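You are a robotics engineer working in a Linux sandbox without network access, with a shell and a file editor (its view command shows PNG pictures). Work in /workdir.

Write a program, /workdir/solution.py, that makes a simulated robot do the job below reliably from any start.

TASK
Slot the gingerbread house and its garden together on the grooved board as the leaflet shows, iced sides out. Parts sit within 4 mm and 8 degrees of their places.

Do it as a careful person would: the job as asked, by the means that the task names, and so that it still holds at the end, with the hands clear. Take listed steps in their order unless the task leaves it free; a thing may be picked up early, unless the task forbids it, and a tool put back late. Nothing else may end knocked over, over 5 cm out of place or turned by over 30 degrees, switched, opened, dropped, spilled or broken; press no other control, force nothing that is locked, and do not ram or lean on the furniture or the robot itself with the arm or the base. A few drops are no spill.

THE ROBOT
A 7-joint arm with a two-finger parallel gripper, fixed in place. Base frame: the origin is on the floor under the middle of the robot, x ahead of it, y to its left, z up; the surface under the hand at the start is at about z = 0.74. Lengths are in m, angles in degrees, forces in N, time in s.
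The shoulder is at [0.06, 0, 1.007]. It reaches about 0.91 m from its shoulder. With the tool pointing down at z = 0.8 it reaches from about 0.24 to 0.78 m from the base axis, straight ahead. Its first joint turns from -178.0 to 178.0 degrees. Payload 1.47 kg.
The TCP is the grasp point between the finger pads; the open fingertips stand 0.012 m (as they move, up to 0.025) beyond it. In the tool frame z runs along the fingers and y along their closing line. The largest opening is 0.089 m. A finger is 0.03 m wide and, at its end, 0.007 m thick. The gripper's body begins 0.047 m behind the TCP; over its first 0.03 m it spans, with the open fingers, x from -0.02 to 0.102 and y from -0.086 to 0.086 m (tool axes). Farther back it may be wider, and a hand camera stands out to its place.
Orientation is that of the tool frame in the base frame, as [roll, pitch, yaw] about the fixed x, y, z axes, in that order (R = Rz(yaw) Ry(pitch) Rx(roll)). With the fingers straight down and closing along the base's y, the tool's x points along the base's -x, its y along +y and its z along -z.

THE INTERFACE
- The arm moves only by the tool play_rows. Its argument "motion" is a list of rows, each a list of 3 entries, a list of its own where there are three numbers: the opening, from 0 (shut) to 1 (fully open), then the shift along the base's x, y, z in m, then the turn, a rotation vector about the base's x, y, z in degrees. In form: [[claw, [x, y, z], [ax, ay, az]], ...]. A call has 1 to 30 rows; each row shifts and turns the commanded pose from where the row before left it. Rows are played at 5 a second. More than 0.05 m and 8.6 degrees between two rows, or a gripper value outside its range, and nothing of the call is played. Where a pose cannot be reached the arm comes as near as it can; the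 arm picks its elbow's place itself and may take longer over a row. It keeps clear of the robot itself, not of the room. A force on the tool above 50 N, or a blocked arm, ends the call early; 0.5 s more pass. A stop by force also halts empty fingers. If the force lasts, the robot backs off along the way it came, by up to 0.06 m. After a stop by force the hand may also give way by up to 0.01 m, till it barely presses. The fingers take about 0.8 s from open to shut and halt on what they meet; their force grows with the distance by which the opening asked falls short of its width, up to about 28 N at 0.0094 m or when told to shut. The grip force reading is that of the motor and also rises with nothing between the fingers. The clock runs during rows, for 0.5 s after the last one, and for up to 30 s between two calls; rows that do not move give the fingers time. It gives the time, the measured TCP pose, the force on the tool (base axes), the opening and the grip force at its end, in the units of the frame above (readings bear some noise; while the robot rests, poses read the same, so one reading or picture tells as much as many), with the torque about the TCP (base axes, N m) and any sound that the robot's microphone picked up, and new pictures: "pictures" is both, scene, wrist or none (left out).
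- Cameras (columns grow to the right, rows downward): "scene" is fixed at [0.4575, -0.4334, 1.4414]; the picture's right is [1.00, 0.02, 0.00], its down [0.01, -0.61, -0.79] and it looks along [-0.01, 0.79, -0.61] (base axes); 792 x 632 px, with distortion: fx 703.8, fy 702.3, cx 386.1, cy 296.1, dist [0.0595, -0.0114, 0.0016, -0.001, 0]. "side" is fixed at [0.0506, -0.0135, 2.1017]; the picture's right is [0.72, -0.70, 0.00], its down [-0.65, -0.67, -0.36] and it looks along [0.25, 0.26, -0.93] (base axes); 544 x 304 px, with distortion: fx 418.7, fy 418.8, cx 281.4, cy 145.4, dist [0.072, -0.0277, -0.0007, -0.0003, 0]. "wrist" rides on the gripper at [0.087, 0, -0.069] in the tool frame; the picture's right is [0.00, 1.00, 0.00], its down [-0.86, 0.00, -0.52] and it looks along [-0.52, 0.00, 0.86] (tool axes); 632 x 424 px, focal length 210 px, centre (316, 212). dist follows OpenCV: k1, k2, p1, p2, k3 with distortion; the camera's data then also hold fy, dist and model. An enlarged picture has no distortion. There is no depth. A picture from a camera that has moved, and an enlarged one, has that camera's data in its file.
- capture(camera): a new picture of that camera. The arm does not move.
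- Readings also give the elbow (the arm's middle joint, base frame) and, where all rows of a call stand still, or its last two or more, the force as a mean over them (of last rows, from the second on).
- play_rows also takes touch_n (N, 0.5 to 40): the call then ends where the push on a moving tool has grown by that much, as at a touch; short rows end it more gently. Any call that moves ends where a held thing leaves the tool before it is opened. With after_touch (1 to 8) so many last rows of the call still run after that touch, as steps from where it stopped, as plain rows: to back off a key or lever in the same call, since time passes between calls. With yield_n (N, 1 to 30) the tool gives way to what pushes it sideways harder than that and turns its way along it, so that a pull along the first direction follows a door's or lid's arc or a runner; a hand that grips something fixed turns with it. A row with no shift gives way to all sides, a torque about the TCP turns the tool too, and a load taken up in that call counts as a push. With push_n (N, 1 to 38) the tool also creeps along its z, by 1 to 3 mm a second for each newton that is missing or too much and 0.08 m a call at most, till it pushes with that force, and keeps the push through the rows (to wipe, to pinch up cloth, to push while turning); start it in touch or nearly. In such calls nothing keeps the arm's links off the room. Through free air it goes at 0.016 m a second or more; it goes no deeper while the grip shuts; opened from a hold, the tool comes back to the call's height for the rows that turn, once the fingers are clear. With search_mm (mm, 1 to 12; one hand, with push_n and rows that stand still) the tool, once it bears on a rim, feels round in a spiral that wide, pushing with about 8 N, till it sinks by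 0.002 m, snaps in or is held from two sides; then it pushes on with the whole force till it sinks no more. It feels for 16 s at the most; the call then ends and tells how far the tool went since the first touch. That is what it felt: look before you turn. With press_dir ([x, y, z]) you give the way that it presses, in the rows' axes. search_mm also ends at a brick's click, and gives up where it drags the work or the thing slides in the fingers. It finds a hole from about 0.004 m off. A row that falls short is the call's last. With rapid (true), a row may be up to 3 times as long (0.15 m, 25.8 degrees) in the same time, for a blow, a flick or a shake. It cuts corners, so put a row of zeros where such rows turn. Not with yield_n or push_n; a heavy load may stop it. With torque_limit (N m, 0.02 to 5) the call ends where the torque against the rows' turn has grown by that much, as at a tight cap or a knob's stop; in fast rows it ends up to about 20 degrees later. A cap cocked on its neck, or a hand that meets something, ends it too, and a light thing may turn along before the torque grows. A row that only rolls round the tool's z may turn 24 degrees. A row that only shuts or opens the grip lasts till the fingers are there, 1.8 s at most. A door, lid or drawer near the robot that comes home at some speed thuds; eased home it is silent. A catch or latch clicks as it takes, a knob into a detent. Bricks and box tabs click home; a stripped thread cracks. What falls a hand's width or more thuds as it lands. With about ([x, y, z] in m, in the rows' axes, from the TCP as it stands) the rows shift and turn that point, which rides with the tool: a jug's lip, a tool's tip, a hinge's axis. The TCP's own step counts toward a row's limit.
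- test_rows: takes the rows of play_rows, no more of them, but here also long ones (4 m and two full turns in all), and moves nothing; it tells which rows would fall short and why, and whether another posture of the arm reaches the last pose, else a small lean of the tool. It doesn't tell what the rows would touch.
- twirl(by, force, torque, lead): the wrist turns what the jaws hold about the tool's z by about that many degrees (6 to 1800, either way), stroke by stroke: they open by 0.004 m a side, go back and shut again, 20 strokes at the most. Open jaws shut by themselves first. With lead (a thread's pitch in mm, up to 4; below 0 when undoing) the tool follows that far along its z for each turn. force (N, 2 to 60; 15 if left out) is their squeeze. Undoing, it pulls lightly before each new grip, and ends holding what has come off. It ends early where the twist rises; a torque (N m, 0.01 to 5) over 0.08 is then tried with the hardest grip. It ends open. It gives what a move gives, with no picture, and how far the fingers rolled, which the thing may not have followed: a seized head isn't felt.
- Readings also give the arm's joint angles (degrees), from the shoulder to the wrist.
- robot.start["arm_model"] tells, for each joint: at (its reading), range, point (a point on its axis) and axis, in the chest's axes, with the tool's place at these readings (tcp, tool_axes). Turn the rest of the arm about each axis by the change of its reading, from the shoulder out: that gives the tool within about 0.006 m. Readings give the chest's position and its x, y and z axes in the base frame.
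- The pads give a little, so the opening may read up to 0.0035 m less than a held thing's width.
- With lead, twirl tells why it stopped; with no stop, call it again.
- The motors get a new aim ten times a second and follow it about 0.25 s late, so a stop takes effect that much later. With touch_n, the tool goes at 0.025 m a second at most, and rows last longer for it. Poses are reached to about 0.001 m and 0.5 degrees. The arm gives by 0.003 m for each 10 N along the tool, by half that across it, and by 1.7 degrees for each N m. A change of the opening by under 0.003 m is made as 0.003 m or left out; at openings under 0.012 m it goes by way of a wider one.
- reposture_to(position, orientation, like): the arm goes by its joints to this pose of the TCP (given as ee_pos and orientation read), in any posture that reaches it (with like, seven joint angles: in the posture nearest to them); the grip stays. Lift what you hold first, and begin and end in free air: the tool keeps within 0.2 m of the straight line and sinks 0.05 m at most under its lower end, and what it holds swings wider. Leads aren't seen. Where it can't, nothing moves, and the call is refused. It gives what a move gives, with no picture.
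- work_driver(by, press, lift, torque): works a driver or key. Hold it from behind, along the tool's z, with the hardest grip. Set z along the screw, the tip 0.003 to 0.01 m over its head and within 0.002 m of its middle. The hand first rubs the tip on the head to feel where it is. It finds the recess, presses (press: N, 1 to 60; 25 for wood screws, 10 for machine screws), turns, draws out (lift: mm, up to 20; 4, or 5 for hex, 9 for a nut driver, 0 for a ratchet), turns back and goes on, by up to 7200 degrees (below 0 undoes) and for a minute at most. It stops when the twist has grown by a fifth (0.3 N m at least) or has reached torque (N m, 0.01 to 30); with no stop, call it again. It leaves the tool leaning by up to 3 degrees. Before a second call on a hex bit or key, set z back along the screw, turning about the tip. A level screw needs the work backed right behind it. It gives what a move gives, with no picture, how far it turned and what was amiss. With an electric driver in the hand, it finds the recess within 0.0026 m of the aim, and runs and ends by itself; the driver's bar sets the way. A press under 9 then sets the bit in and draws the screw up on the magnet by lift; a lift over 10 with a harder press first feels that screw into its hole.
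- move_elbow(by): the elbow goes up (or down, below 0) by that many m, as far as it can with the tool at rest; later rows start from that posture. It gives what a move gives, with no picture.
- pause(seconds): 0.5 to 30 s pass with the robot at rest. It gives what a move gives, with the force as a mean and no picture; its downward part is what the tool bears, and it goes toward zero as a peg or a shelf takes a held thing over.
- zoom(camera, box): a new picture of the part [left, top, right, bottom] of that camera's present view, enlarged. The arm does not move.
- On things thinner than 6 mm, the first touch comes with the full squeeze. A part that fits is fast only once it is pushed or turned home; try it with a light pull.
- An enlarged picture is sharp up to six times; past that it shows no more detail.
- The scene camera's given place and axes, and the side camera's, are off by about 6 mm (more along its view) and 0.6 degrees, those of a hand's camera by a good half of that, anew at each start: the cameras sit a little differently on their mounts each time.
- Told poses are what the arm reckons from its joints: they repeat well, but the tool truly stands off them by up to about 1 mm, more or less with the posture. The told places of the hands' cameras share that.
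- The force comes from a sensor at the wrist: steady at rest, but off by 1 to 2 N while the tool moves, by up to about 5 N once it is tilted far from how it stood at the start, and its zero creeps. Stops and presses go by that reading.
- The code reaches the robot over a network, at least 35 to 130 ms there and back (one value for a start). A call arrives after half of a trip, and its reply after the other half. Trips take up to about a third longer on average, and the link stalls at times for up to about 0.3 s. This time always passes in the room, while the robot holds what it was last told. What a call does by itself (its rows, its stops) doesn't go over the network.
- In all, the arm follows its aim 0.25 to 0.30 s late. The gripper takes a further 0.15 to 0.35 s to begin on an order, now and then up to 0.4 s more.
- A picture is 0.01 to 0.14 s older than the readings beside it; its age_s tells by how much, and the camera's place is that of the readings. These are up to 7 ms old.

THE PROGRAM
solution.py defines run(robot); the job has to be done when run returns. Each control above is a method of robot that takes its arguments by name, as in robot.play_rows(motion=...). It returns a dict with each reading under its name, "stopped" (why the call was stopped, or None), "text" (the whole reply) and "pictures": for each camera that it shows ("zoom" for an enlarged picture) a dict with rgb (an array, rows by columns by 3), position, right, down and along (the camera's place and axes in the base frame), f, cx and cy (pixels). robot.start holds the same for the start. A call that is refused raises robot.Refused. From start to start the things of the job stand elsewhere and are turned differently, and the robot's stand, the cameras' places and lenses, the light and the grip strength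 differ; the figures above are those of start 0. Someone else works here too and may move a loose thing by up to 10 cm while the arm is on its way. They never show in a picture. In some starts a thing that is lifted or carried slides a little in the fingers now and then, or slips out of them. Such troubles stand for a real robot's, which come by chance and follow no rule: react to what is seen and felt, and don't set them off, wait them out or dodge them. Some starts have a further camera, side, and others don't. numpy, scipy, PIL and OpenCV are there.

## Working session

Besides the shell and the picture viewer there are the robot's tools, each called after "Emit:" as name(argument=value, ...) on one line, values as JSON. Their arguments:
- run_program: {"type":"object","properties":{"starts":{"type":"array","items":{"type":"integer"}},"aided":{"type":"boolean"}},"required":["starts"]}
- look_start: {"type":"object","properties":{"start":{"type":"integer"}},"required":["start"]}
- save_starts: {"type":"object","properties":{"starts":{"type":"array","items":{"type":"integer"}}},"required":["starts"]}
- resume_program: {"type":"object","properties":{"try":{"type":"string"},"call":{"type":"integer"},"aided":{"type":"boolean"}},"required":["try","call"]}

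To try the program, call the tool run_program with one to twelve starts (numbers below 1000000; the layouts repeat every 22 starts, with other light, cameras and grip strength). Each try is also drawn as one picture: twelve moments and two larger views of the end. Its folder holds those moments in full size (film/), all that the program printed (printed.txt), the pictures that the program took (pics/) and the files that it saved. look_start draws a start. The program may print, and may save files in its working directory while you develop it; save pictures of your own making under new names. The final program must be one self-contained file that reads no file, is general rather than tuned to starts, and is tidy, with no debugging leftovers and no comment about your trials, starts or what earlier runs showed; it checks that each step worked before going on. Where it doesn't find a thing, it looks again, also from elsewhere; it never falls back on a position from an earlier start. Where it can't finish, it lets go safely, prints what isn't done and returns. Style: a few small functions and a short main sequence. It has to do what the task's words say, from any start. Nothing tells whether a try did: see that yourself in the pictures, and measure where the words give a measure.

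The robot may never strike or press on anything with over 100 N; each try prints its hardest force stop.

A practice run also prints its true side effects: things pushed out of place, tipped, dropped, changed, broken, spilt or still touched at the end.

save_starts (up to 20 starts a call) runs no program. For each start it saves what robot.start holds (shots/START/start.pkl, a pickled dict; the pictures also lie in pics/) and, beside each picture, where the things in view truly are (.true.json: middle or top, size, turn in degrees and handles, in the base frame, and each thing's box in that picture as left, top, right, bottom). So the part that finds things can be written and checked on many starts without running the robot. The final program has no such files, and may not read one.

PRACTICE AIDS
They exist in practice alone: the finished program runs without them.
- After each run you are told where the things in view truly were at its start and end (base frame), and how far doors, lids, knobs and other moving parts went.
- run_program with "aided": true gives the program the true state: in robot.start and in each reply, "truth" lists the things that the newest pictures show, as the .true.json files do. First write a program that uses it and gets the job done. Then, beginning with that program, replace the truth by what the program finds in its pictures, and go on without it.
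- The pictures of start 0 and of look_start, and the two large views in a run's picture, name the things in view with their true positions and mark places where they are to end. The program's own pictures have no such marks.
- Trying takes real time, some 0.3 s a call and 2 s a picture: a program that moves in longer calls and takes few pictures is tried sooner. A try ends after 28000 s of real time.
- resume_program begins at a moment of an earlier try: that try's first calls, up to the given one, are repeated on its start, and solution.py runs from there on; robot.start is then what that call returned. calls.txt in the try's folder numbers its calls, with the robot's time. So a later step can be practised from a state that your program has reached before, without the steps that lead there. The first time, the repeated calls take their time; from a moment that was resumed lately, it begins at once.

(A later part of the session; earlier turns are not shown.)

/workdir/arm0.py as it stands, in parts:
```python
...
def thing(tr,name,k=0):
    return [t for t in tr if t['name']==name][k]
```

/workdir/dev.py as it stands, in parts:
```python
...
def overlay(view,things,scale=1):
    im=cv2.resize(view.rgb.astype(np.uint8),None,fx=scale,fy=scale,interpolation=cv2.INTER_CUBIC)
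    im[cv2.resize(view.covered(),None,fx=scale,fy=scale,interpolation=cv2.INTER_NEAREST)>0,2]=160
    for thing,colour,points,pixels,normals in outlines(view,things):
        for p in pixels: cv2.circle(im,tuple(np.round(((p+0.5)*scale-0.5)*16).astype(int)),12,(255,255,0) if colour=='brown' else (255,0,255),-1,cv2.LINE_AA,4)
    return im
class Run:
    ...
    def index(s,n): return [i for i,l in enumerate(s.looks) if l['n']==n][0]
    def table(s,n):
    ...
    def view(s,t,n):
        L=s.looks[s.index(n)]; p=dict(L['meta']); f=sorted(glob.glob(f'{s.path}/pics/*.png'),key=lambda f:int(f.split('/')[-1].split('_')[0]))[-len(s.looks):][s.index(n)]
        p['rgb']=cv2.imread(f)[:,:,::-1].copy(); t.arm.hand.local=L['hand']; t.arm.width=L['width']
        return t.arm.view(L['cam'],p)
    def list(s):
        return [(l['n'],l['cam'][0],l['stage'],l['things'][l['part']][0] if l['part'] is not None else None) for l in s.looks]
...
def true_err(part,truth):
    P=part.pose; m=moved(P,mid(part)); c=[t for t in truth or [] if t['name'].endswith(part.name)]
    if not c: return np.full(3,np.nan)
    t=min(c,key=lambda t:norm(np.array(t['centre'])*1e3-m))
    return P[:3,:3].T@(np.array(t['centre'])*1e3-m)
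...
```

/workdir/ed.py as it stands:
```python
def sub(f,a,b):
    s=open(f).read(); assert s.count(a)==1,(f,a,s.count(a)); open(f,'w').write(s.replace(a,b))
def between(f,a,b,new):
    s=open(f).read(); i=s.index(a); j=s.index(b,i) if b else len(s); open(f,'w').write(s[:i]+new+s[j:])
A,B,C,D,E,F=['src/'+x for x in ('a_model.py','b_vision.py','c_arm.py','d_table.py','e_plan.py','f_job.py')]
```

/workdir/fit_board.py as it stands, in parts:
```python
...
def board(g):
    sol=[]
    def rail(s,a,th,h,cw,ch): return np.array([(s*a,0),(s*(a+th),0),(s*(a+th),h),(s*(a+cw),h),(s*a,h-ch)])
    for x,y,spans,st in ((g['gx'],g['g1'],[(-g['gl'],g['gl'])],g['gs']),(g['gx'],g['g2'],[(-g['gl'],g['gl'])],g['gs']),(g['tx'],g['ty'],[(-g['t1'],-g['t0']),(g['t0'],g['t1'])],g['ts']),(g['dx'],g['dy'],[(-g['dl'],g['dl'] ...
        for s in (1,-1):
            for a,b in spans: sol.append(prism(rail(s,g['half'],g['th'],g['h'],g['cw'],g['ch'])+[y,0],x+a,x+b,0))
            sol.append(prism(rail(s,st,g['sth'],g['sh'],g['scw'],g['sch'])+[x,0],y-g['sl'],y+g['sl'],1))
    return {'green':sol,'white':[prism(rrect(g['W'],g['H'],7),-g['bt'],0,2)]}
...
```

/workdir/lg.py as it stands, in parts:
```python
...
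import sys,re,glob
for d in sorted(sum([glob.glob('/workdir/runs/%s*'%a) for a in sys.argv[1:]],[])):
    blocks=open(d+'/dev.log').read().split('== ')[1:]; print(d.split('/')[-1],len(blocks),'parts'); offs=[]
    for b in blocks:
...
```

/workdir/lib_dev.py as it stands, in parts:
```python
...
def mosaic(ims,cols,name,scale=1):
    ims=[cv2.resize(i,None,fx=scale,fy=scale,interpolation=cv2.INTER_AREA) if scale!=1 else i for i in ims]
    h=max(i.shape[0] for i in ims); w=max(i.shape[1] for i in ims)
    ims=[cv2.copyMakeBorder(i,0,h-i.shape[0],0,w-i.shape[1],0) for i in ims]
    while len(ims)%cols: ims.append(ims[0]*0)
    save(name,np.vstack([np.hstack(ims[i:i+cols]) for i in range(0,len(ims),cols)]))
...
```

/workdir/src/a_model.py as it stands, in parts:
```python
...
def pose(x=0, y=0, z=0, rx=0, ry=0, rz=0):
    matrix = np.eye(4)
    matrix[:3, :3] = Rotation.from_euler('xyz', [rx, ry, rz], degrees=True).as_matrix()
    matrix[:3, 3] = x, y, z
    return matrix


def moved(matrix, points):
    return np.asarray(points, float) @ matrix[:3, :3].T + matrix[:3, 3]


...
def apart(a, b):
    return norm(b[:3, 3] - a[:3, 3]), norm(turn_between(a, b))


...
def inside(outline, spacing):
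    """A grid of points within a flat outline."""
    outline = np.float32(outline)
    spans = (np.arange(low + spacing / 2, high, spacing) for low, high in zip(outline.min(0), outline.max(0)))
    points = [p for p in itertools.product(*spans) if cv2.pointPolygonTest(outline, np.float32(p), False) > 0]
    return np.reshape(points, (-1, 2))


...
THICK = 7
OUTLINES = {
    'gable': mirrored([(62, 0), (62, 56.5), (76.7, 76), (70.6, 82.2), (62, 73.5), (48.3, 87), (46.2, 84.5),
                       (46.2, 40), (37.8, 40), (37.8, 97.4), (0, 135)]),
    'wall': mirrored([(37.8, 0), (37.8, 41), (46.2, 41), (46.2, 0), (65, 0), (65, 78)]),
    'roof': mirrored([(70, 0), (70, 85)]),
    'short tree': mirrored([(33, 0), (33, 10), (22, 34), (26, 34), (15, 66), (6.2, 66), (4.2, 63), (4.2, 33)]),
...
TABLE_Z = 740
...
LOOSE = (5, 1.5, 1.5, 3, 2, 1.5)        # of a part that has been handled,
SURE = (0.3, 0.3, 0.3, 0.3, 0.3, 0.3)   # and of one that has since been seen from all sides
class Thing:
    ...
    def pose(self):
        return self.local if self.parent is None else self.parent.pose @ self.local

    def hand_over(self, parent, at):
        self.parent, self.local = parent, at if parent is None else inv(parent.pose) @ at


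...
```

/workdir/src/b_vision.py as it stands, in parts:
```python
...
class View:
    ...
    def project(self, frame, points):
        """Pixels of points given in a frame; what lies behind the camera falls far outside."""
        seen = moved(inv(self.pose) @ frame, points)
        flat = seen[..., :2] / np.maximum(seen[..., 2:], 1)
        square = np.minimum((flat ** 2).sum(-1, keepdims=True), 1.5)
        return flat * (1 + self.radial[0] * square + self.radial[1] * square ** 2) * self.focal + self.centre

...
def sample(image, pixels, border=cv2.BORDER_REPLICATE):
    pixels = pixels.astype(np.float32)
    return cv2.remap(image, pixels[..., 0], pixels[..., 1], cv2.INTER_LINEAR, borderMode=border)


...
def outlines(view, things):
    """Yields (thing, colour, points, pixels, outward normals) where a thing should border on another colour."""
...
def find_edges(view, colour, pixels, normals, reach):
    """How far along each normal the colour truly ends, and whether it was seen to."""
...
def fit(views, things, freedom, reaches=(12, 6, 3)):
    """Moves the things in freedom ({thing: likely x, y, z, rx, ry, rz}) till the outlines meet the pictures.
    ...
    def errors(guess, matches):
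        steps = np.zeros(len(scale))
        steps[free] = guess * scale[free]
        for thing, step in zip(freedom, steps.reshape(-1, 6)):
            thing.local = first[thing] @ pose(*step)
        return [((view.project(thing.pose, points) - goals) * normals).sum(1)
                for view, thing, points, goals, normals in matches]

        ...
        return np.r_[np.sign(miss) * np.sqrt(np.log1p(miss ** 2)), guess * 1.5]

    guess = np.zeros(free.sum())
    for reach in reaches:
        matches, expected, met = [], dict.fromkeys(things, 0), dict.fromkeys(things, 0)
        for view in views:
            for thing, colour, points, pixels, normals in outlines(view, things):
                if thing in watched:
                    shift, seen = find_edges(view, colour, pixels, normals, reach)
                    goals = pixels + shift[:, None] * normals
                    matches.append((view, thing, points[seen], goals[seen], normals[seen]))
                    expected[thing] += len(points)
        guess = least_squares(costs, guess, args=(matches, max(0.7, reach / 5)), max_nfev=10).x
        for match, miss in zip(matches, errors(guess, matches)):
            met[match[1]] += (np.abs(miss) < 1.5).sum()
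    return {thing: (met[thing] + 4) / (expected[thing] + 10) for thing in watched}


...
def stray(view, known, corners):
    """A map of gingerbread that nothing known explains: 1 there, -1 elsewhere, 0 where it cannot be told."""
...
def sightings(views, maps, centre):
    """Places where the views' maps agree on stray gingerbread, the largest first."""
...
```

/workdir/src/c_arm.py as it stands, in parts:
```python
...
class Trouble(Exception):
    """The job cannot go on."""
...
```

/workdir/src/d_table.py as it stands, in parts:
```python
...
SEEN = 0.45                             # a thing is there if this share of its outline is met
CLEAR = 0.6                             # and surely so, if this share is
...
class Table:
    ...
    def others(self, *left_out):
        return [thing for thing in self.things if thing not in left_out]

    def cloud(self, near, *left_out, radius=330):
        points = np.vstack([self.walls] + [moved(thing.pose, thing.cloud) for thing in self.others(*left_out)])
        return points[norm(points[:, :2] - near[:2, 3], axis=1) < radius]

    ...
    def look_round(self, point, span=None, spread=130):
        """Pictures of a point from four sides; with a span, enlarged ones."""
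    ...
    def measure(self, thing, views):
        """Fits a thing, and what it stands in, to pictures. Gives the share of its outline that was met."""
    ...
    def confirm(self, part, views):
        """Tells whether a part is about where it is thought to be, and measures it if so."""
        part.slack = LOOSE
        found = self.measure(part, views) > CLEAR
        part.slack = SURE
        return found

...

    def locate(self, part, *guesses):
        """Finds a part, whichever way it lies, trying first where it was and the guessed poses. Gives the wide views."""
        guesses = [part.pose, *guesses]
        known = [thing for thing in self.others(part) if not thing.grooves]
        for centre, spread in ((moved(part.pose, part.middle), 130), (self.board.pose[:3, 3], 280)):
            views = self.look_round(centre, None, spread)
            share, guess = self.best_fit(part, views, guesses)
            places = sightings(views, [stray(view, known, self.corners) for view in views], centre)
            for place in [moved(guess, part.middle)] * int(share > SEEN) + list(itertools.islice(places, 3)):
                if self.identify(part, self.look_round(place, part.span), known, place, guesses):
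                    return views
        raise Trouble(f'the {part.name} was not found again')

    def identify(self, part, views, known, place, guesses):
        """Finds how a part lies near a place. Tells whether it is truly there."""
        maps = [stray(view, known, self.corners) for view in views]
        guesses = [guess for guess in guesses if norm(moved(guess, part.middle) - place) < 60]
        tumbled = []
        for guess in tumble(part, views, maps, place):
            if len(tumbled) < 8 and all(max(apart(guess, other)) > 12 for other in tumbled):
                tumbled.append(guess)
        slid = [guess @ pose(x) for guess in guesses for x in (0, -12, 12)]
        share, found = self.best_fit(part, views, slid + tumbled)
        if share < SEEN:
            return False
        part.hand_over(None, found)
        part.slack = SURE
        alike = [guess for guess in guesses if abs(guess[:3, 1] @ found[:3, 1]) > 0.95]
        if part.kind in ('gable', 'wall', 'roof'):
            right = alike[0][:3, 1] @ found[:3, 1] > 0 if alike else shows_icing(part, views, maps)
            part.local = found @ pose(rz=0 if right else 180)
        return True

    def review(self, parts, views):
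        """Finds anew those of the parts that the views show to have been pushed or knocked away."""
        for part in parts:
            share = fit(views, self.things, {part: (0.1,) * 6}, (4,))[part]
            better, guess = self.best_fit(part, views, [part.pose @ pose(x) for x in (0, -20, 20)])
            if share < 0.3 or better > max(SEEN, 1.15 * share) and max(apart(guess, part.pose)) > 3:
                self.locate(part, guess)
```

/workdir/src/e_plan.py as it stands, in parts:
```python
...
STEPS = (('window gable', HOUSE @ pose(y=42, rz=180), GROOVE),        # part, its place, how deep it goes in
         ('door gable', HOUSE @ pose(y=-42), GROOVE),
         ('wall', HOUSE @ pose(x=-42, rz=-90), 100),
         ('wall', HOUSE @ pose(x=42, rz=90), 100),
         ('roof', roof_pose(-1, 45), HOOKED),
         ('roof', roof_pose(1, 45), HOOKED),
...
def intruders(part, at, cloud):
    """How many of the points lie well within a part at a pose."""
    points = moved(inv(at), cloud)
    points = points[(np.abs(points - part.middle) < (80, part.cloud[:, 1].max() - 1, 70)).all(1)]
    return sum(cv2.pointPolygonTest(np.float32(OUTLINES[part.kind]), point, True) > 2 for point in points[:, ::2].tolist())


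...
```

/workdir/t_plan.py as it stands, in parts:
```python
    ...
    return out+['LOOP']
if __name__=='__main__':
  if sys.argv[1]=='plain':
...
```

View /workdir/pics/v.png

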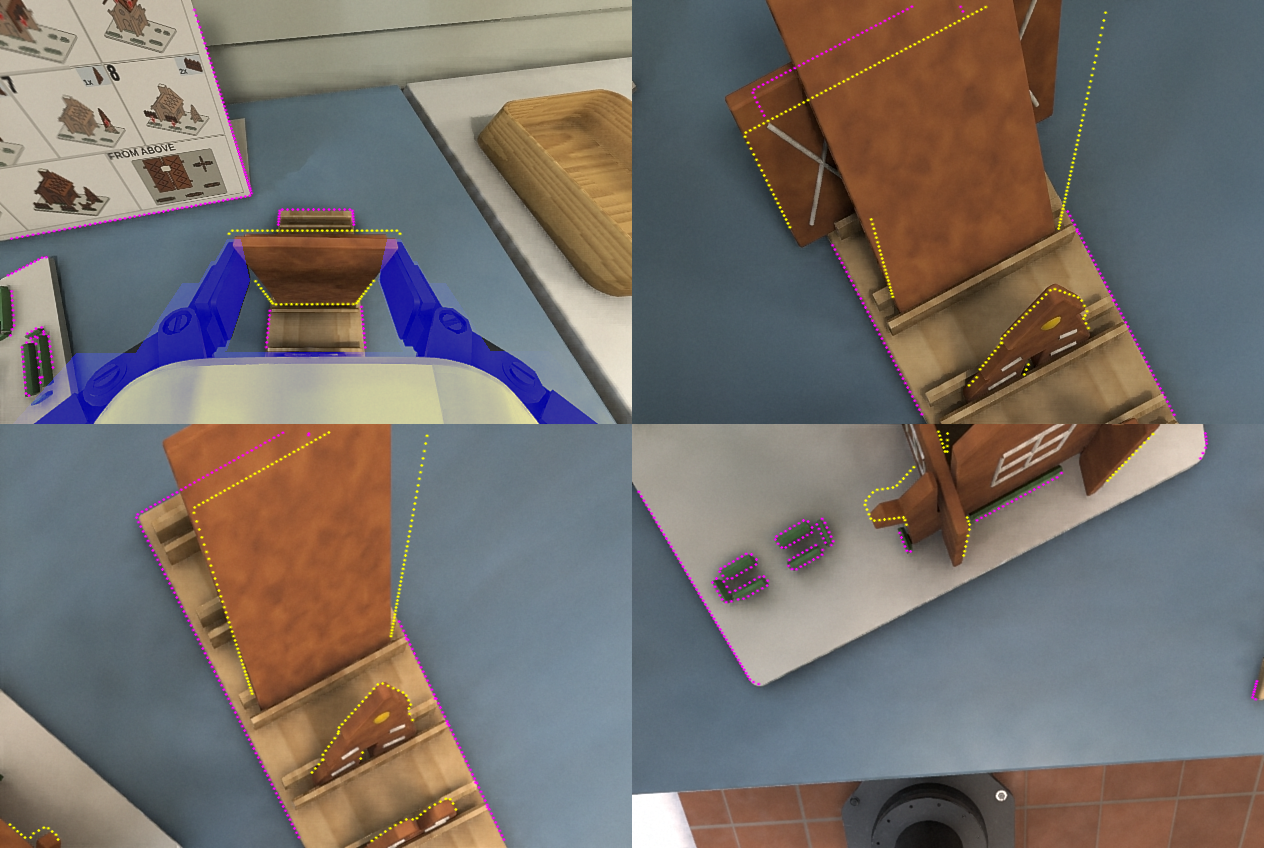

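```bash
cd /workdir && cat > t_v.py <<'E'
from dev import *
ims=[]
for run,ns in (('030_start2',(254,256,258,260)),('030_start8',(209,211,213,215))):
    r=Run(run); t,part=r.table(ns[-1])
    tr=[x for x in r.looks[r.index(ns[-1])]['truth'] if 'chimney' in x['name']][0]; print(tr, r.list()[-18:-8:3])
    P=pose(*np.array(tr['centre'])*1e3,rz=tr['yaw'])@pose(rx=tr['tilt'])@pose(z=-21.75); part.hand_over(None,P)
    views=[r.view(t,n) for n in ns]
    print(fit(views,t.things,{part:(2,2,2,2,2,2)},(8,4))[part],true_err(part,[tr]))
    for v in views:
        c=v.project(part.pose,part.middle).astype(int).clip(105,(526,318)); ims.append(cv2.resize(overlay(v,t.things,2)[2*c[1]-210:2*c[1]+210,2*c[0]-210:2*c[0]+210],(330,330)))
mosaic(ims,4,'v')
E
python3 t_v.py
```

```text
{'name': 'gingerbread chimney', 'centre': [0.385, 0.34, 0.762], 'size': [0.036, 0.024, 0.044], 'yaw': 176.0, 'tilt': 180, 'foot_top_z': [0.74, 0.783]} [(234, 'w', 'placed', 'roof'), (248, 'w', 'locate', 'chimney'), (254, 'w', 'locate', 'chimney'), (260, 'w', 'locate', 'chimney')]
0.8452380952380952 [-0.44524665 -1.34719637 -1.66280356]
{'name': 'gingerbread chimney', 'centre': [0.507, -0.102, 0.772], 'size': [0.036, 0.024, 0.044], 'yaw': 91.0, 'tilt': 0, 'foot_top_z': [0.75, 0.793]} [(166, 'w', 'carry', 'roof'), (179, 'w', 'placed', 'roof'), (193, 'w', 'locate', 'chimney'), (199, 'w', 'locate', 'chimney')]
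0.857487922705314 [ 0.6103428  -0.03555737  0.16984521]
```

View /workdir/pics/v.png

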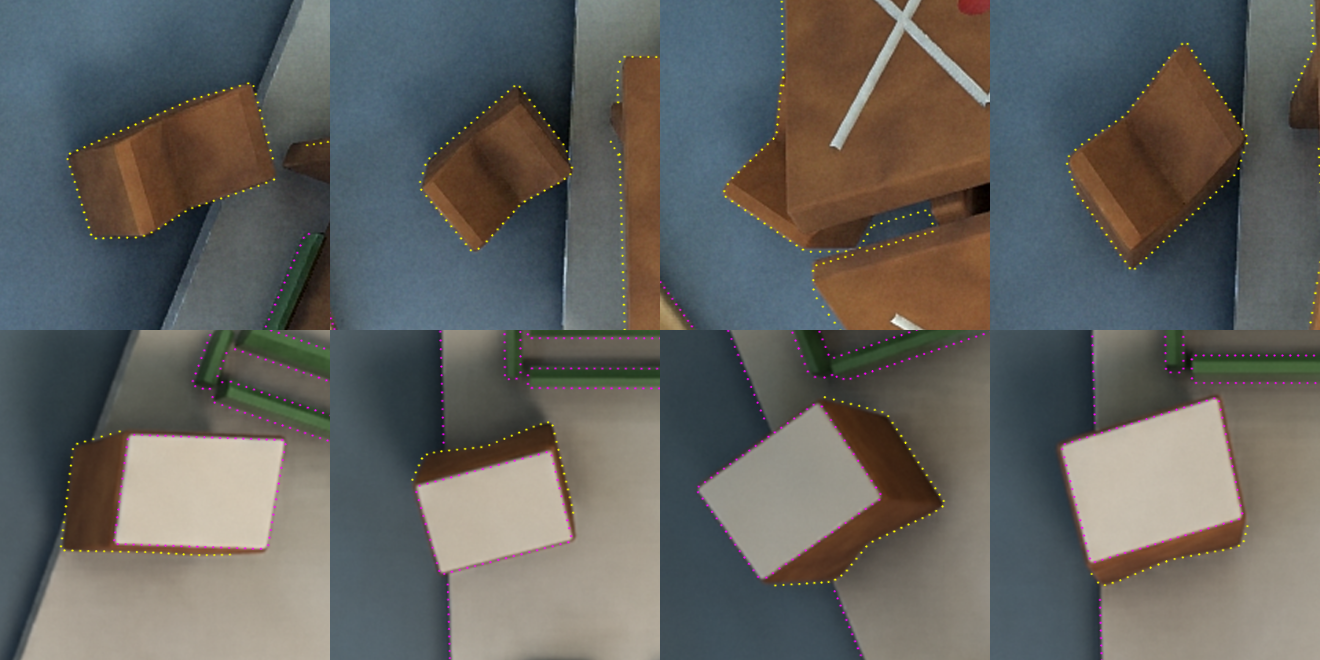

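```bash
cd /workdir && cat > t_id.py <<'E'
"""replays the logged identify calls without guesses"""
from dev import *
import re
def cases(pats):
    for d in sorted(sum([glob.glob('/workdir/runs/%s*'%a) for a in pats],[])):
        for m in re.finditer(r'identify n=(\d+) ([a-z ]+) (True|False) (\S+) \[(\S+) (\S+) (\S+)\]',open(d+'/dev.log').read()):
            yield d,int(m[1]),m[2],m[3],np.array([float(m[i]) for i in (5,6,7)])
def setup(d,n,name,place):
    r=Run(d); t,part=r.table(n); i=r.index(n); views=[r.view(t,l['n']) for l in r.looks[i-3:i+1]]
    if part.name!=name or r.looks[i]['stage']=='locate' and any(x.name==name and norm(moved(x.pose,x.middle)-place)<12 for x in t.things):
        part=min([x for x in t.things if x.name==name],key=lambda x:norm(moved(x.pose,x.middle)-place))
    return r,t,part,views,r.looks[i]['truth']
if __name__=='__main__':
    k,m=map(int,sys.argv[1].split('/'))
    for j,(d,n,name,ok,place) in enumerate(cases(sys.argv[2:])):
        if j%m!=k: continue
        r,t,part,views,truth=setup(d,n,name,place); t0=time.time(); bf=t.best_fit; S=[0]
        def best_fit(*a):
            x=bf(*a); S[0]=x[0]; return x
        t.best_fit=best_fit
        res=t.identify(part,views,[x for x in t.others(part) if not x.grooves],place,[])
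        tr=min([x for x in truth if x['name'].endswith(name)],key=lambda x:norm(np.array(x['centre'])*1e3-place))
        print(d[-10:],n,name,'was',ok,'off %.0f'%norm(np.array(tr['centre'])*1e3-place),'|',res,'%.2f'%S[0],'err %.1f tilt %d/%d'%(norm(true_err(part,truth)),round(math.degrees(math.acos(part.pose[2,2].clip(-1,1)))),tr['tilt']) if res else '','%.0fs'%(time.time()-t0),flush=True)
E
python3 - <<'E'
from ed import *
between(B,'def tumble','def shows_icing','''def surface(part, count, random):
    """Random points on a part's brown surface, about its middle, with their normals."""
    outline, half = np.array(OUTLINES[part.kind], float), part.cloud[:, 1].max()
    along = np.roll(outline, -1, 0) - outline
    rim = np.vstack([np.linspace((*a, *step), (*a + step, *step), round(norm(step) * half / 2), endpoint=False)
                     for a, step in zip(outline, along) if 'icing' not in part.solids or a[1] + step[1] / 2 < 42])
    outward = rim[:, :1:-1] * (1, -1) * np.sign(cv2.contourArea(np.float32(outline), True))
    spots = [np.c_[np.insert(rim[:, :2], 1, random.uniform(-half, half, len(rim)), 1), np.insert(outward, 1, 0, 1)]]
    spots += [[(x, side * half, z, 0, side, 0) for x, z in inside(outline, 2)] for side in (1, -1)]
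    spots = random.choice(np.vstack(spots), count, replace=False)
    return spots[:, :3] - part.middle, spots[:, 3:] / norm(spots[:, 3:], axis=1, keepdims=True)


def tumble(part, views, maps, centre):
    """Tries a part every way round near centre, and improves the poses that cover most stray gingerbread."""
    random = np.random.default_rng(0)
    points, normals = surface(part, 300, random)

    def judge(turns, places):
        spread = points @ turns.transpose(0, 2, 1)
        places[:, 2] = np.maximum(places[:, 2], TABLE_Z - spread[..., 2].min(1))
        scores = 0
        for view, image in zip(views, maps):
            toward = np.einsum('ni,nij->nj', view.pose[:3, 3] - places, turns)
            areas = (toward @ normals.T).clip(0) / norm(toward, axis=1, keepdims=True) ** 3
            scores += (areas * sample(image, view.project(np.eye(4), spread + places[:, None]), cv2.BORDER_CONSTANT)).sum(1)
        return scores

    angles = random.uniform(-180, 180, (3000, 3))
    angles[:2000, :2] = random.choice((-90, 0, 90, 180), (2000, 2))
    turns = Rotation.from_euler('yxz', angles, degrees=True).as_matrix()
    places = centre + random.normal(size=(3000, 3)) * (15, 15, 30)
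    scores = judge(turns, places)
    for size in np.geomspace(14, 1.5, 7):
        for _ in range(6 + int(40 / size)):
            steps = random.normal(size=(len(scores), 6)) * size * random.random((len(scores), 1))
            new = Rotation.from_rotvec(steps[:, 3:], degrees=True).as_matrix() @ turns, places + steps[:, :3]
            new_scores = judge(*new)
            better = new_scores > scores
            turns[better], places[better], scores[better] = new[0][better], new[1][better], new_scores[better]
        best = np.argsort(-scores)[:int(0.55 * len(scores))]
        turns, places, scores = turns[best], places[best], scores[best]
    return [np.vstack([np.c_[turn, place - turn @ part.middle], (0, 0, 0, 1)]) for turn, place in zip(turns, places)]


''')
E
export OMP_NUM_THREADS=1 OPENBLAS_NUM_THREADS=1; (python3 t_id.py 0/2 029 030 > /tmp/o1 2>&1 & python3 t_id.py 1/2 029 030 > /tmp/o2 2>&1; wait); cat /tmp/o1 /tmp/o2 | sort -k1,1 -k2,2n
```

```text
029_start0 43 window gable was True off 39 | True 0.84 err 0.2 tilt 89/90 9s
029_start0 59 roof was True off 1 | True 0.92 err 1.1 tilt 171/10 8s
029_start0 135 wall was True off 50 | True 0.79 err 1.2 tilt 90/90 9s
029_start0 209 roof was True off 37 | True 0.92 err 1.8 tilt 90/88 9s
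029_start0 225 chimney was True off 1 | True 0.83 err 0.6 tilt 0/0 8s
029_start0 290 roof was True off 70 | True 0.72 err 0.7 tilt 90/90 8s
029_start0 365 chimney was True off 18 | True 0.85 err 0.4 tilt 91/90 8s
029_start0 381 roof was True off 1 | True 0.82 err 0.9 tilt 136/45 8s
029_start0 428 short tree was True off 16 | True 0.58 err 1.0 tilt 1/0 8s
029_start0 476 tall tree was True off 12 | True 0.82 err 0.8 tilt 107/107 8s
030_start2 42 window gable was True off 42 | True 0.88 err 2.0 tilt 104/103 8s
030_start2 119 door gable was True off 1 | True 0.89 err 2.0 tilt 14/14 8s
030_start2 260 chimney was False off 20 | True 0.50 err 3.3 tilt 90/180 8s
030_start2 276 chimney was False off 32 | False 0.43  8s
030_start5 41 window gable was True off 23 | True 0.87 err 1.0 tilt 89/90 7s
030_start5 92 door gable was True off 50 | True 0.76 err 0.9 tilt 32/33 8s
030_start5 108 dog was True off 1 | True 0.79 err 1.0 tilt 1/0 8s
030_start5 124 roof was True off 1 | True 0.97 err 0.9 tilt 169/11 8s
030_start5 228 roof was True off 19 | True 0.90 err 1.9 tilt 95/84 8s
030_start5 290 roof was True off 53 | True 0.70 err 1.0 tilt 89/11 9s
030_start5 306 fence was True off 0 | True 0.93 err 1.2 tilt 1/0 8s
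030_start5 322 roof was True off 1 | True 0.98 err 1.1 tilt 170/11 8s
030_start6 85 wall was True off 38 | True 0.75 err 3.3 tilt 10/10 9s
030_start6 134 wall was False off 46 | True 0.62 err 2.0 tilt 16/16 8s
030_start6 142 wall was True off 63 | True 0.63 err 0.4 tilt 165/16 8s
030_start6 158 roof was True off 1 | True 0.97 err 0.6 tilt 170/10 8s
030_start6 232 roof was True off 18 | True 0.87 err 2.0 tilt 90/90 7s
030_start6 274 roof was True off 55 | True 0.61 err 44.3 tilt 75/45 8s
030_start8 42 window gable was True off 3 | True 0.85 err 2.2 tilt 0/0 8s
030_start8 68 door gable was True off 65 | True 0.62 err 1.6 tilt 0/0 8s
030_start8 215 chimney was False off 27 | True 0.86 err 0.6 tilt 0/0 7s
```

```bash
cd /workdir && python3 - <<'E'
from ed import *
sub(B,'''        for match, miss in zip(matches, errors(guess, matches)):
            met[match[1]] += (np.abs(miss) < 1.5).sum()
''','''        for (view, thing, *_), miss in zip(matches, errors(guess, matches)):
            met[thing] += (np.abs(miss) < max(1.5, view.focal[0] / norm((thing.pose - view.pose)[:3, 3]))).sum()
''')
sub(D,'''        share, found = self.best_fit(part, views, slid + tumbled)
        if share < SEEN:
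            return False
''','''        share, found = self.best_fit(part, views, slid + tumbled)
        others = self.best_fit(part, views, [found @ turn for turn in lookalikes(part)])
        share, found = others if others[0] > share + 0.03 else (share, found)
        print('    intr', intruders(part, found, self.cloud(found, part)), 'cover', end=' ')
        p, n = surface(part, 300, np.random.default_rng(0)); a = [((moved(inv(found), v.pose[:3, 3])) @ n.T).clip(0) for v in views]
        print('%.2f' % (sum((w * sample(m, v.project(found, p + part.middle)[None], cv2.BORDER_CONSTANT)[0]).sum() for w, m, v in zip(a, maps, views)) / sum(w.sum() for w in a)), end=' ')
        if share < SEEN:
            return False
''')
sub(B,'def shows_icing','''def lookalikes(part):
    """The turns about its middle after which a part fills about the same space."""
    turns = [(0, 180)] if part.kind != 'chimney' else itertools.product((0, 90), (0, 90, 180, 270))
    turns = [pose(rx=rx) @ pose(ry=ry, rz=rz) for rx, ry in turns for rz in ((0, 90) if part.kind == 'chimney' else (0, 180))]
    return [pose(*part.middle) @ turn @ pose(*-part.middle) for turn in turns + [pose(rz=180)]]


def shows_icing''')
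E
export OMP_NUM_THREADS=1 OPENBLAS_NUM_THREADS=1; (python3 t_id.py 0/2 029 030 > /tmp/o1 2>&1 & python3 t_id.py 1/2 029 030 > /tmp/o2 2>&1; wait); cat /tmp/o1 /tmp/o2 | sort -k5,5 -k6,6n | cut -c5-
```

```text
intr 6 cover 0.82 029_start0 43 window gable was True off 39 | True 0.84 err 0.2 tilt 89/90 9s
intr 0 cover 0.54 029_start0 59 roof was True off 1 | True 0.95 err 1.1 tilt 171/10 8s
intr 0 cover 0.68 029_start0 135 wall was True off 50 | True 0.79 err 1.2 tilt 90/90 8s
intr 8 cover 0.70 029_start0 209 roof was True off 37 | True 0.97 err 1.8 tilt 90/88 8s
intr 0 cover 0.68 029_start0 225 chimney was True off 1 | True 0.96 err 0.6 tilt 0/0 11s
intr 13 cover 0.56 029_start0 290 roof was True off 70 | True 0.82 err 0.7 tilt 90/90 8s
intr 0 cover 0.94 029_start0 365 chimney was True off 18 | True 0.91 err 0.5 tilt 91/90 11s
intr 58 cover 0.21 029_start0 381 roof was True off 1 | True 0.87 err 0.9 tilt 136/45 8s
intr 0 cover 0.50 029_start0 428 short tree was True off 16 | True 0.60 err 1.0 tilt 1/0 8s
intr 0 cover 0.65 029_start0 476 tall tree was True off 12 | True 0.83 err 0.8 tilt 107/107 8s
intr 0 cover 0.70 030_start2 42 window gable was True off 42 | True 0.89 err 2.0 tilt 104/103 9s
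intr 0 cover 0.65 030_start2 119 door gable was True off 1 | True 0.88 err 2.0 tilt 14/14 9s
intr 0 cover 0.42 030_start2 260 chimney was False off 20 | True 0.91 err 2.2 tilt 180/180 11s
intr 0 cover 0.44 030_start2 276 chimney was False off 32 | True 0.86 err 2.4 tilt 179/180 11s
intr 15 cover 0.97 030_start5 41 window gable was True off 23 | True 0.87 err 1.0 tilt 89/90 7s
intr 20 cover 0.73 030_start5 92 door gable was True off 50 | True 0.76 err 0.9 tilt 32/33 8s
intr 0 cover 0.75 030_start5 108 dog was True off 1 | True 0.58 err 1.0 tilt 1/0 8s
intr 0 cover 0.32 030_start5 124 roof was True off 1 | True 0.97 err 0.9 tilt 169/11 8s
intr 1 cover 0.95 030_start5 228 roof was True off 19 | True 0.90 err 1.9 tilt 95/84 8s
intr 49 cover 0.54 030_start5 290 roof was True off 53 | True 0.75 err 1.0 tilt 89/11 9s
intr 0 cover 0.48 030_start5 306 fence was True off 0 | True 0.96 err 1.2 tilt 1/0 9s
intr 11 cover 0.20 030_start5 322 roof was True off 1 | True 0.98 err 1.1 tilt 170/11 8s
intr 2 cover 0.59 030_start6 85 wall was True off 38 | True 0.76 err 3.3 tilt 10/10 9s
intr 41 cover 0.47 030_start6 134 wall was False off 46 | True 0.79 err 0.7 tilt 14/16 9s
intr 41 cover 0.48 030_start6 142 wall was True off 63 | True 0.83 err 0.4 tilt 15/16 8s
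intr 0 cover 0.42 030_start6 158 roof was True off 1 | True 0.98 err 0.6 tilt 170/10 8s
intr 36 cover 0.91 030_start6 232 roof was True off 18 | True 0.91 err 2.0 tilt 90/90 8s
intr 81 cover -0.01 030_start6 274 roof was True off 55 | True 0.68 err 43.9 tilt 75/45 9s
intr 2 cover 0.66 030_start8 42 window gable was True off 3 | True 0.85 err 2.2 tilt 0/0 8s
intr 0 cover 0.70 030_start8 68 door gable was True off 65 | True 0.62 err 1.6 tilt 0/0 8s
intr 0 cover 0.75 030_start8 215 chimney was False off 27 | True 0.89 err 0.6 tilt 0/0 9s
```

```bash
cd /workdir && cat >> dev.py <<'E'
def misses(view,things,part,scale=1):
    im=cv2.resize(view.rgb.astype(np.uint8),None,fx=scale,fy=scale,interpolation=cv2.INTER_CUBIC); a=b=0
    tol=max(1.5,view.focal[0]/norm((part.pose-view.pose)[:3,3]))
    for thing,colour,points,pixels,normals in outlines(view,things):
        if thing is part:
            sh,seen=find_edges(view,colour,pixels,normals,3)
            for p,s,k in zip(pixels,sh,seen): cv2.circle(im,tuple(np.round(((p+0.5)*scale-0.5)*16).astype(int)),20,(0,255,0) if k and abs(s)<tol else (255,255,0) if k else (255,0,255),-1,cv2.LINE_AA,4); a+=k and abs(s)<tol; b+=1
    cv2.putText(im,'%d/%d'%(a,b),(5,25),0,0.8,(255,255,255),2)
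    return im
E
cat > t_v.py <<'E'
from t_id import *
ims=[]
for d,n,name,place in (('029_start0',428,'short tree',(439,162,758)),('030_start8',68,'door gable',(491,12,746))):
    r,t,part,views,truth=setup('/workdir/runs/'+d,n,name,np.array(place,float))
    t.identify(part,views,[x for x in t.others(part) if not x.grooves],np.array(place,float),[])
    ims+=[cv2.resize(misses(v,t.things,part),(474,318)) for v in views]
mosaic(ims,3,'v')
E
python3 t_v.py
```

```text
    intr 0 cover 0.50     intr 0 cover 0.70 
```

View /workdir/pics/v.png

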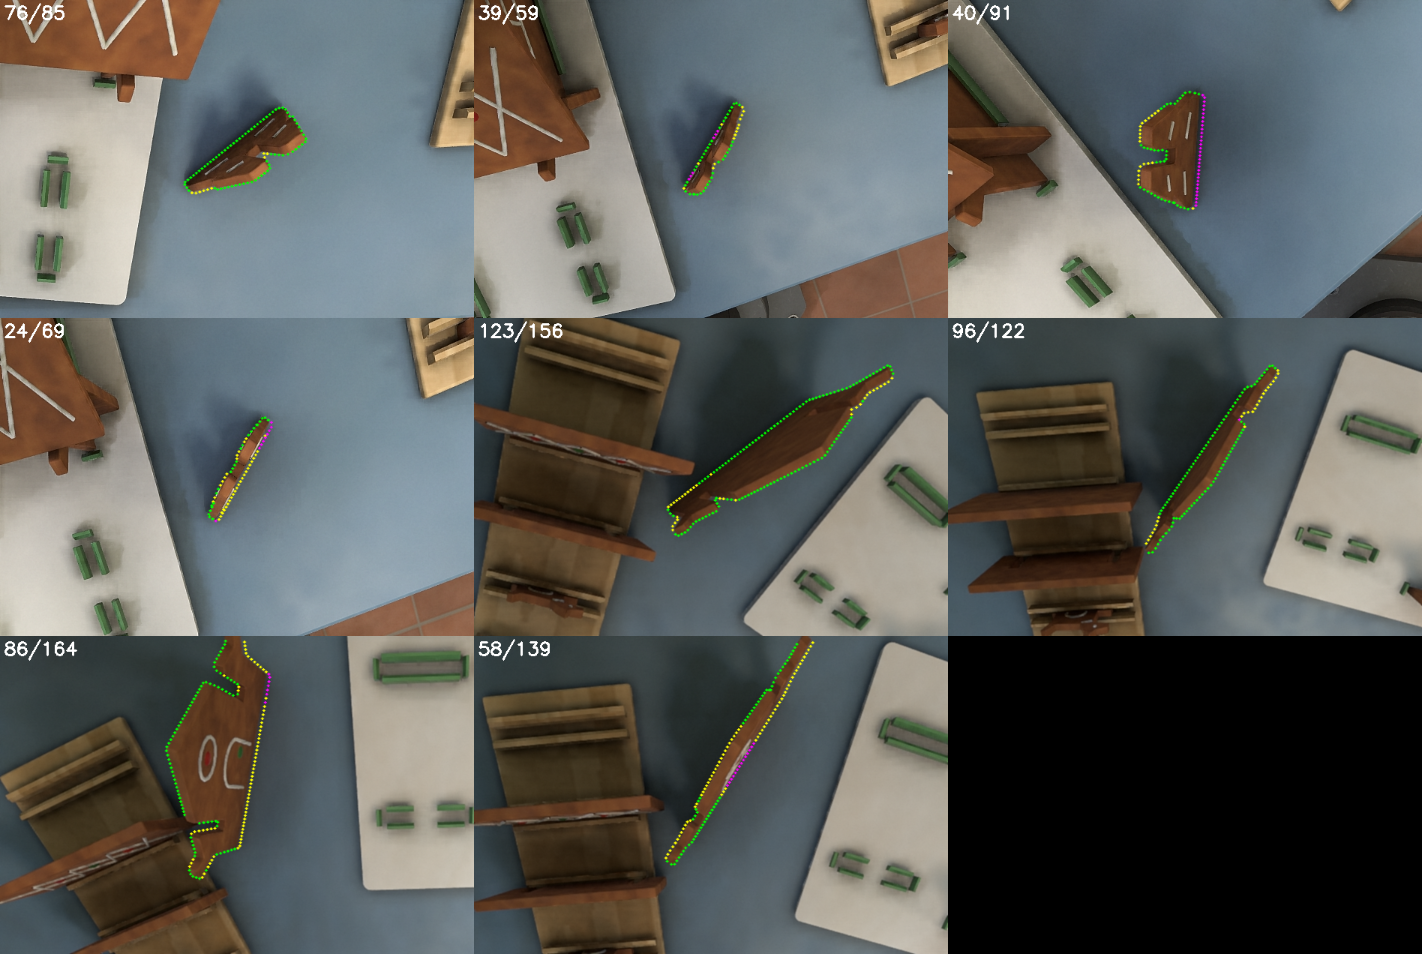

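```bash
cd /workdir && cat > t_v.py <<'E'
from t_id import *
r=Run('030_start6'); t,part=r.table(266); views=[r.view(t,n) for n in (260,262,264,266)]
known=[x for x in t.others(part) if not x.grooves]; maps=[stray(v,known,t.corners) for v in views]
c=moved(part.pose,part.middle); print(c,[x for x in r.looks[r.index(266)]['truth'] if 'roof' in x['name']])
print(t.best_fit(part,views,[part.pose,t.board.pose@STEPS[5][1]]))
print(list(itertools.islice(sightings(views,maps,c),5)))
ims=[]
for v,m in zip(views,maps):
    im=v.rgb.copy(); im[m>0]=(255,0,255); im[m==0]*=0.4; ims.append(cv2.resize(im.astype(np.uint8),(474,318)))
mosaic(ims,2,'v')
E
python3 t_v.py
```

```text
[654.83770541 176.4948487  818.06967417] [{'name': 'gingerbread roof', 'centre': [0.498, 0.322, 0.855], 'size': [0.14, 0.007, 0.085], 'yaw': 65.0, 'tilt': 45, 'foot_top_z': [0.823, 0.888]}, {'name': 'gingerbread roof', 'centre': [0.667, 0.186, 0.815], 'size': [0.14, 0.007, 0.085], 'yaw': -137.0, 'tilt': 90, 'foot_top_z': [0.748, 0.883]}]
(np.float64(0.6875), array([[ -0.43891884,   0.69583994,   0.56846902, 424.84299699],
       [ -0.89849992,  -0.33501295,  -0.28366216, 358.07575234],
       [ -0.00693897,  -0.63527404,   0.77225562, 817.79908035],
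       [  0.        ,   0.        ,   0.        ,   1.        ]]))
[array([666.83770541, 182.4948487 , 746.        ])]
```

View /workdir/pics/v.png

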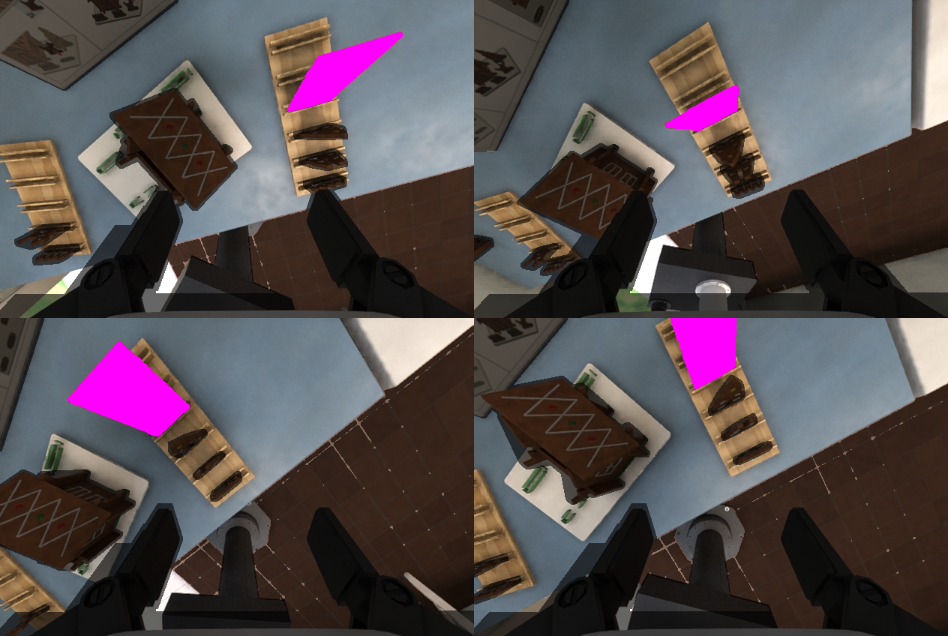

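```bash
cd /workdir && python3 - <<'E'
from ed import *
sub(B,'''        for (view, thing, *_), miss in zip(matches, errors(guess, matches)):
            met[thing] += (np.abs(miss) < max(1.5, view.focal[0] / norm((thing.pose - view.pose)[:3, 3]))).sum()
''','''        for match, miss in zip(matches, errors(guess, matches)):
            met[match[1]] += (np.abs(miss) < 1.5).sum()
''')
sub(B,'''                    shift, seen = find_edges(view, colour, pixels, normals, reach)
                    goals = pixels + shift[:, None] * normals
                    matches.append((view, thing, points[seen], goals[seen], normals[seen]))
''','''                    unit = max(1, 0.85 * view.focal[0] / norm((thing.pose - view.pose)[:3, 3]))      # a pixel, or a mm
                    shift, seen = find_edges(view, colour, pixels, normals, reach * unit)
                    goals = pixels + shift[:, None] * normals
                    matches.append((view, thing, points[seen], goals[seen], normals[seen] / unit))
''')
between(B,'def tumble','def lookalikes','''def coverage(points, normals, turns, places, views, maps):
    """How much stray gingerbread a surface covers at each of many poses, less what else it covers."""
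    spread, total = points @ turns.transpose(0, 2, 1) + places[:, None], 0
    for view, image in zip(views, maps):
        toward = np.einsum('ni,nij->nj', view.pose[:3, 3] - places, turns)
        areas = (toward @ normals.T).clip(0) / norm(toward, axis=1, keepdims=True) ** 3
        total += (areas * sample(image, view.project(np.eye(4), spread), cv2.BORDER_CONSTANT)).sum(1)
    return total


def is_stray(part, at, views, maps):
    """Whether a fair share of what a part would cover at a pose is stray gingerbread."""
    covered = functools.partial(coverage, *surface(part), at[None, :3, :3], moved(at, [part.middle]), views)
    return covered(maps) > 0.08 * covered([np.ones_like(image) for image in maps])


def tumble(part, views, maps, centre):
    """Tries a part every way round near centre. Gives a few distinct poses that cover most stray gingerbread."""
    random = np.random.default_rng(0)
    points, normals = surface(part)

    def judge(turns, places):
        places[:, 2] = np.maximum(places[:, 2], TABLE_Z - (turns[:, 2] @ points.T).min(1))
        return coverage(points, normals, turns, places, views, maps)

    angles = random.uniform(-180, 180, (3000, 3))
    angles[:2000, :2] = random.choice((-90, 0, 90, 180), (2000, 2))
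    turns = Rotation.from_euler('yxz', angles, degrees=True).as_matrix()
    places = centre + random.normal(size=(3000, 3)) * (15, 15, 30)
    scores = judge(turns, places)
    for size in np.geomspace(14, 1.5, 7):
        for _ in range(6 + int(40 / size)):
            steps = random.normal(size=(len(scores), 6)) * size * random.random((len(scores), 1))
            new = Rotation.from_rotvec(steps[:, 3:], degrees=True).as_matrix() @ turns, places + steps[:, :3]
            new_scores = judge(*new)
            better = new_scores > scores
            turns[better], places[better], scores[better] = new[0][better], new[1][better], new_scores[better]
        best = np.argsort(-scores)[:int(0.55 * len(scores))]
        turns, places, scores = turns[best], places[best], scores[best]
    distinct = []
    for turn, place in zip(turns, places):
        at = np.vstack([np.c_[turn, place - turn @ part.middle], (0, 0, 0, 1)])
        if all(max(apart(at, other)) > 12 for other in distinct):
            distinct.append(at)
    return distinct[:8]


''')
sub(B,'''def surface(part, count, random):
    """Random points on a part's brown surface, about its middle, with their normals."""
''','''def surface(part):
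    """Points strewn over a part's brown surface, about its middle, with their normals."""
    random = np.random.default_rng(0)
''')
sub(B,"np.vstack(spots), count, replace","np.vstack(spots), 300, replace")
between(B,'def lookalikes','def shows_icing','''def lookalikes(part):
    """The turns about its middle after which a part fills about the same space."""
    if part.kind == 'chimney':
        turns = [pose(rx=rx) @ pose(ry=ry) @ pose(rz=rz) for rx, ry in ((0, 0), (0, 90), (0, 180), (0, 270), (90, 0), (270, 0))
                 for rz in (0, 90)]
    else:
        turns = [pose(rx=180), pose(ry=180), pose(rz=180)]
    return [pose(*part.middle) @ turn @ pose(*-part.middle) for turn in turns]


''')
between(B,'def shows_icing',None,'''def icing_side(part, views, known):
    """1 if the icing is on the part's -y face, -1 if it is on the other, and 0 if neither face is seen well."""
    patch = np.stack(np.meshgrid(np.arange(-30, 30, 0.5), 0, np.arange(22, 60, 0.5)), -1)[0]
    iced, seen = np.zeros(2), np.full(2, 1e-9)
    for view in views:
        toward = moved(inv(part.pose), view.pose[:3, 3]) - part.middle
        face = int(toward[1] > 0)
        points = patch + (0, (face - 0.5) * THICK, 0)
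        pixels = view.project(part.pose, points)
        near = [thing for thing in known if (moved(inv(part.pose) @ thing.pose, thing.middle)[1] > 0) == face]
        clear = sample(1 - cv2.dilate(view.covered(near), np.ones((9, 9), np.uint8)), pixels, cv2.BORDER_CONSTANT)
        weights = clear * (toward[1] / norm(toward)) ** 2
        iced[face] += (weights * (sample(view.maps['brown'], pixels) < 0.5)).mean()
        seen[face] += weights.mean()
    return iced / seen, seen


''')
between(D,'    def locate','    def review','''    def explain(self, part, views, maps, place, guesses):
        """The share of its outline that is met, and the pose, where a part best explains what is seen at a place."""
        slid = [guess @ pose(x) for guess in guesses for x in (0, -12, 12) if norm(moved(guess, part.middle) - place) < 90]
        share, found = self.best_fit(part, views, slid + tumble(part, views, maps, place))
        other = self.best_fit(part, views, [found @ turn for turn in lookalikes(part)])
        share, found = other if other[0] > share + 0.03 else (share, found)
        twin = any(norm(moved(thing.pose, part.middle) - moved(found, part.middle)) < 15
                   for thing in self.others(part) if thing.name == part.name)
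        return share if is_stray(part, found, views, maps) and not twin else 0, found

    def locate(self, part, *guesses):
        """Finds a part, whichever way it lies; the guesses are poses that it may well have. Gives the wide views."""
        guesses = [part.pose, *guesses]
        known = [thing for thing in self.others(part) if not thing.grooves]
        for centre, spread in ((moved(part.pose, part.middle), 130), (self.board.pose[:3, 3], 280)):
            views = self.look_round(centre, None, spread)
            maps = [stray(view, known, self.corners) for view in views]
            places = itertools.islice(sightings(views, maps, centre), 3)
            fits = [self.explain(part, views, maps, place, guesses) for place in places]
            for share, rough in sorted(fits, key=lambda tried: -tried[0]):
                if share > 0 and self.identify(part, known, [rough] + guesses):
                    return views
        for guess in guesses:                   # it may be all but hidden among the others
            part.hand_over(None, guess)
            if self.confirm(part):
                return views
        raise Trouble(f'the {part.name} was not found again')

    def identify(self, part, known, guesses):
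        """Takes a close look at how a part lies near the first guess. Tells whether it is truly there."""
        place = moved(guesses[0], part.middle)
        views = self.look_round(place, part.span)
        share, found = self.explain(part, views, [stray(view, known, self.corners) for view in views], place, guesses)
        if share < CLEAR:
            return False
        part.hand_over(None, found)
        part.slack = SURE
        self.orient(part, views)
        return True

''')
E
cat > t_v.py <<'E'
from t_id import *
import re
for d in sorted(glob.glob('/workdir/runs/029*')+glob.glob('/workdir/runs/030*')):
    r=Run(d); L=r.looks
    for i,l in enumerate(L):
        if l['stage']=='placed' and (i+1==len(L) or L[i+1]['stage']!='placed'):
            t,part=r.table(l['n']); views=[r.view(t,x['n']) for x in L[i-3:i+1]]
            part.slack=LOOSE; sh=t.measure(part,views)
            o=''
            if part.kind in ('gable','wall','roof'):
                a,b=icing_side(part,views,[x for x in t.others(part) if 'brown' in x.solids]); o='iced %s seen %s'%(a.round(3),b.round(3))
            print(d[-7:],l['n'],part.name[:6],part.parent and part.parent.name[0],'%.2f'%sh,true_err(part,l['truth']).round(1),o)
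E
python3 t_v.py
```

```text
_start0 85 window b 0.90 [-0.5 -0.   0.7] iced [0.208 0.   ] seen [0.116 0.132]
_start0 107 door g b 0.87 [0.2 0.4 1.1] iced [0.248 0.051] seen [0.063 0.141]
_start0 160 wall b 0.91 [-0.7 -0.5  2.5] iced [0.515 0.   ] seen [0.027 0.19 ]
_start0 183 wall b 0.86 [ 0.4 -0.8  1.7] iced [0.545 0.   ] seen [0.057 0.036]
_start0 250 roof None 0.90 [ 0.1 -0.7  0.5] iced [0.229 0.   ] seen [3.623 0.   ]
_start0 274 roof r 0.22 [-0.9 13.  -0.7] iced [0.257 0.746] seen [0.422 0.009]
_start0 316 roof b 0.91 [-0.4  0.1  0.3] iced [0.251 0.   ] seen [1.105 0.   ]
_start0 339 roof b 0.88 [ 0.3 -0.9  0.3] iced [0.236 0.   ] seen [2.196 0.   ]
_start0 402 chimne b 0.93 [-0.3 -0.5 -0.4] 
_start0 450 short  b 0.96 [-0.5 -0.2  1.8] 
_start2 65 window None 0.85 [ 0.2 -0.7 -1. ] iced [0.188 0.   ] seen [3.634 0.   ]
_start2 93 window b 0.92 [0.9 0.7 1.6] iced [0.561 0.001] seen [0.169 0.126]
_start2 140 door g b 0.88 [-1.2 -1.   1. ] iced [0.277 0.021] seen [0.087 0.183]
_start2 163 wall b 0.89 [ 0.2 -0.2  3.5] iced [0.82 0.  ] seen [0.021 0.022]
_start2 187 wall b 0.96 [-0.7  0.4  1.7] iced [0.719 0.   ] seen [0.024 0.136]
_start2 210 roof b 0.96 [ 0.8 -1.1  0.3] iced [0.335 0.   ] seen [1.71 0.  ]
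_start2 234 roof b 0.93 [-0.5 -0.6  1. ] iced [0.354 0.   ] seen [1.194 0.   ]
_start5 66 window b 0.90 [ 0.4 -0.   0.7] iced [0.245 0.   ] seen [0.143 0.088]
_start5 155 door g b 0.86 [ 0.2 -0.   1.4] iced [0.375 0.   ] seen [0.033 0.194]
_start5 178 wall b 0.83 [-0.1 -0.5  2.1] iced [0.444 0.004] seen [0.074 0.045]
_start5 202 wall b 0.95 [0.2 0.1 1.7] iced [0.665 0.   ] seen [0.016 0.149]
_start5 274 roof r 0.13 [ -5.8 -37.5   0.3] iced [0.    0.003] seen [0.    0.469]
_start6 37 window b 0.90 [0.6 0.2 1.4] iced [0.22 0.  ] seen [0.212 0.025]
_start6 59 door g b 0.69 [-0.3 -0.3  0.7] iced [0.331 0.   ] seen [0.028 0.293]
_start6 108 wall b 0.92 [ 0.1 -0.6  2.6] iced [0.509 0.   ] seen [0.031 0.185]
_start6 182 wall b 0.85 [ 0.4 -0.4  2. ] iced [0.405 0.005] seen [0.167 0.027]
_start6 206 roof b 0.92 [ 0.5 -0.7  0.6] iced [0.229 0.   ] seen [1.215 0.   ]
_start6 258 roof r 0.24 [ -1.7 -15.6   1.4] iced [0.    0.002] seen [0.005 0.466]
_start8 89 door g b 0.75 [ 0.2 -0.4  2.3] iced [0.341 0.001] seen [0.031 0.197]
_start8 112 wall b 0.89 [-0.2  0.5  2. ] iced [0.588 0.   ] seen [0.061 0.147]
_start8 135 wall b 0.97 [ 0.1 -1.3  1.6] iced [0.475 0.009] seen [0.123 0.084]
_start8 158 roof b 0.95 [0.5 0.1 1.2] iced [0.254 0.   ] seen [1.611 0.   ]
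_start8 181 roof b 0.86 [-0.3 -1.3 -0.5] iced [0.268 0.   ] seen [1.886 0.   ]
```

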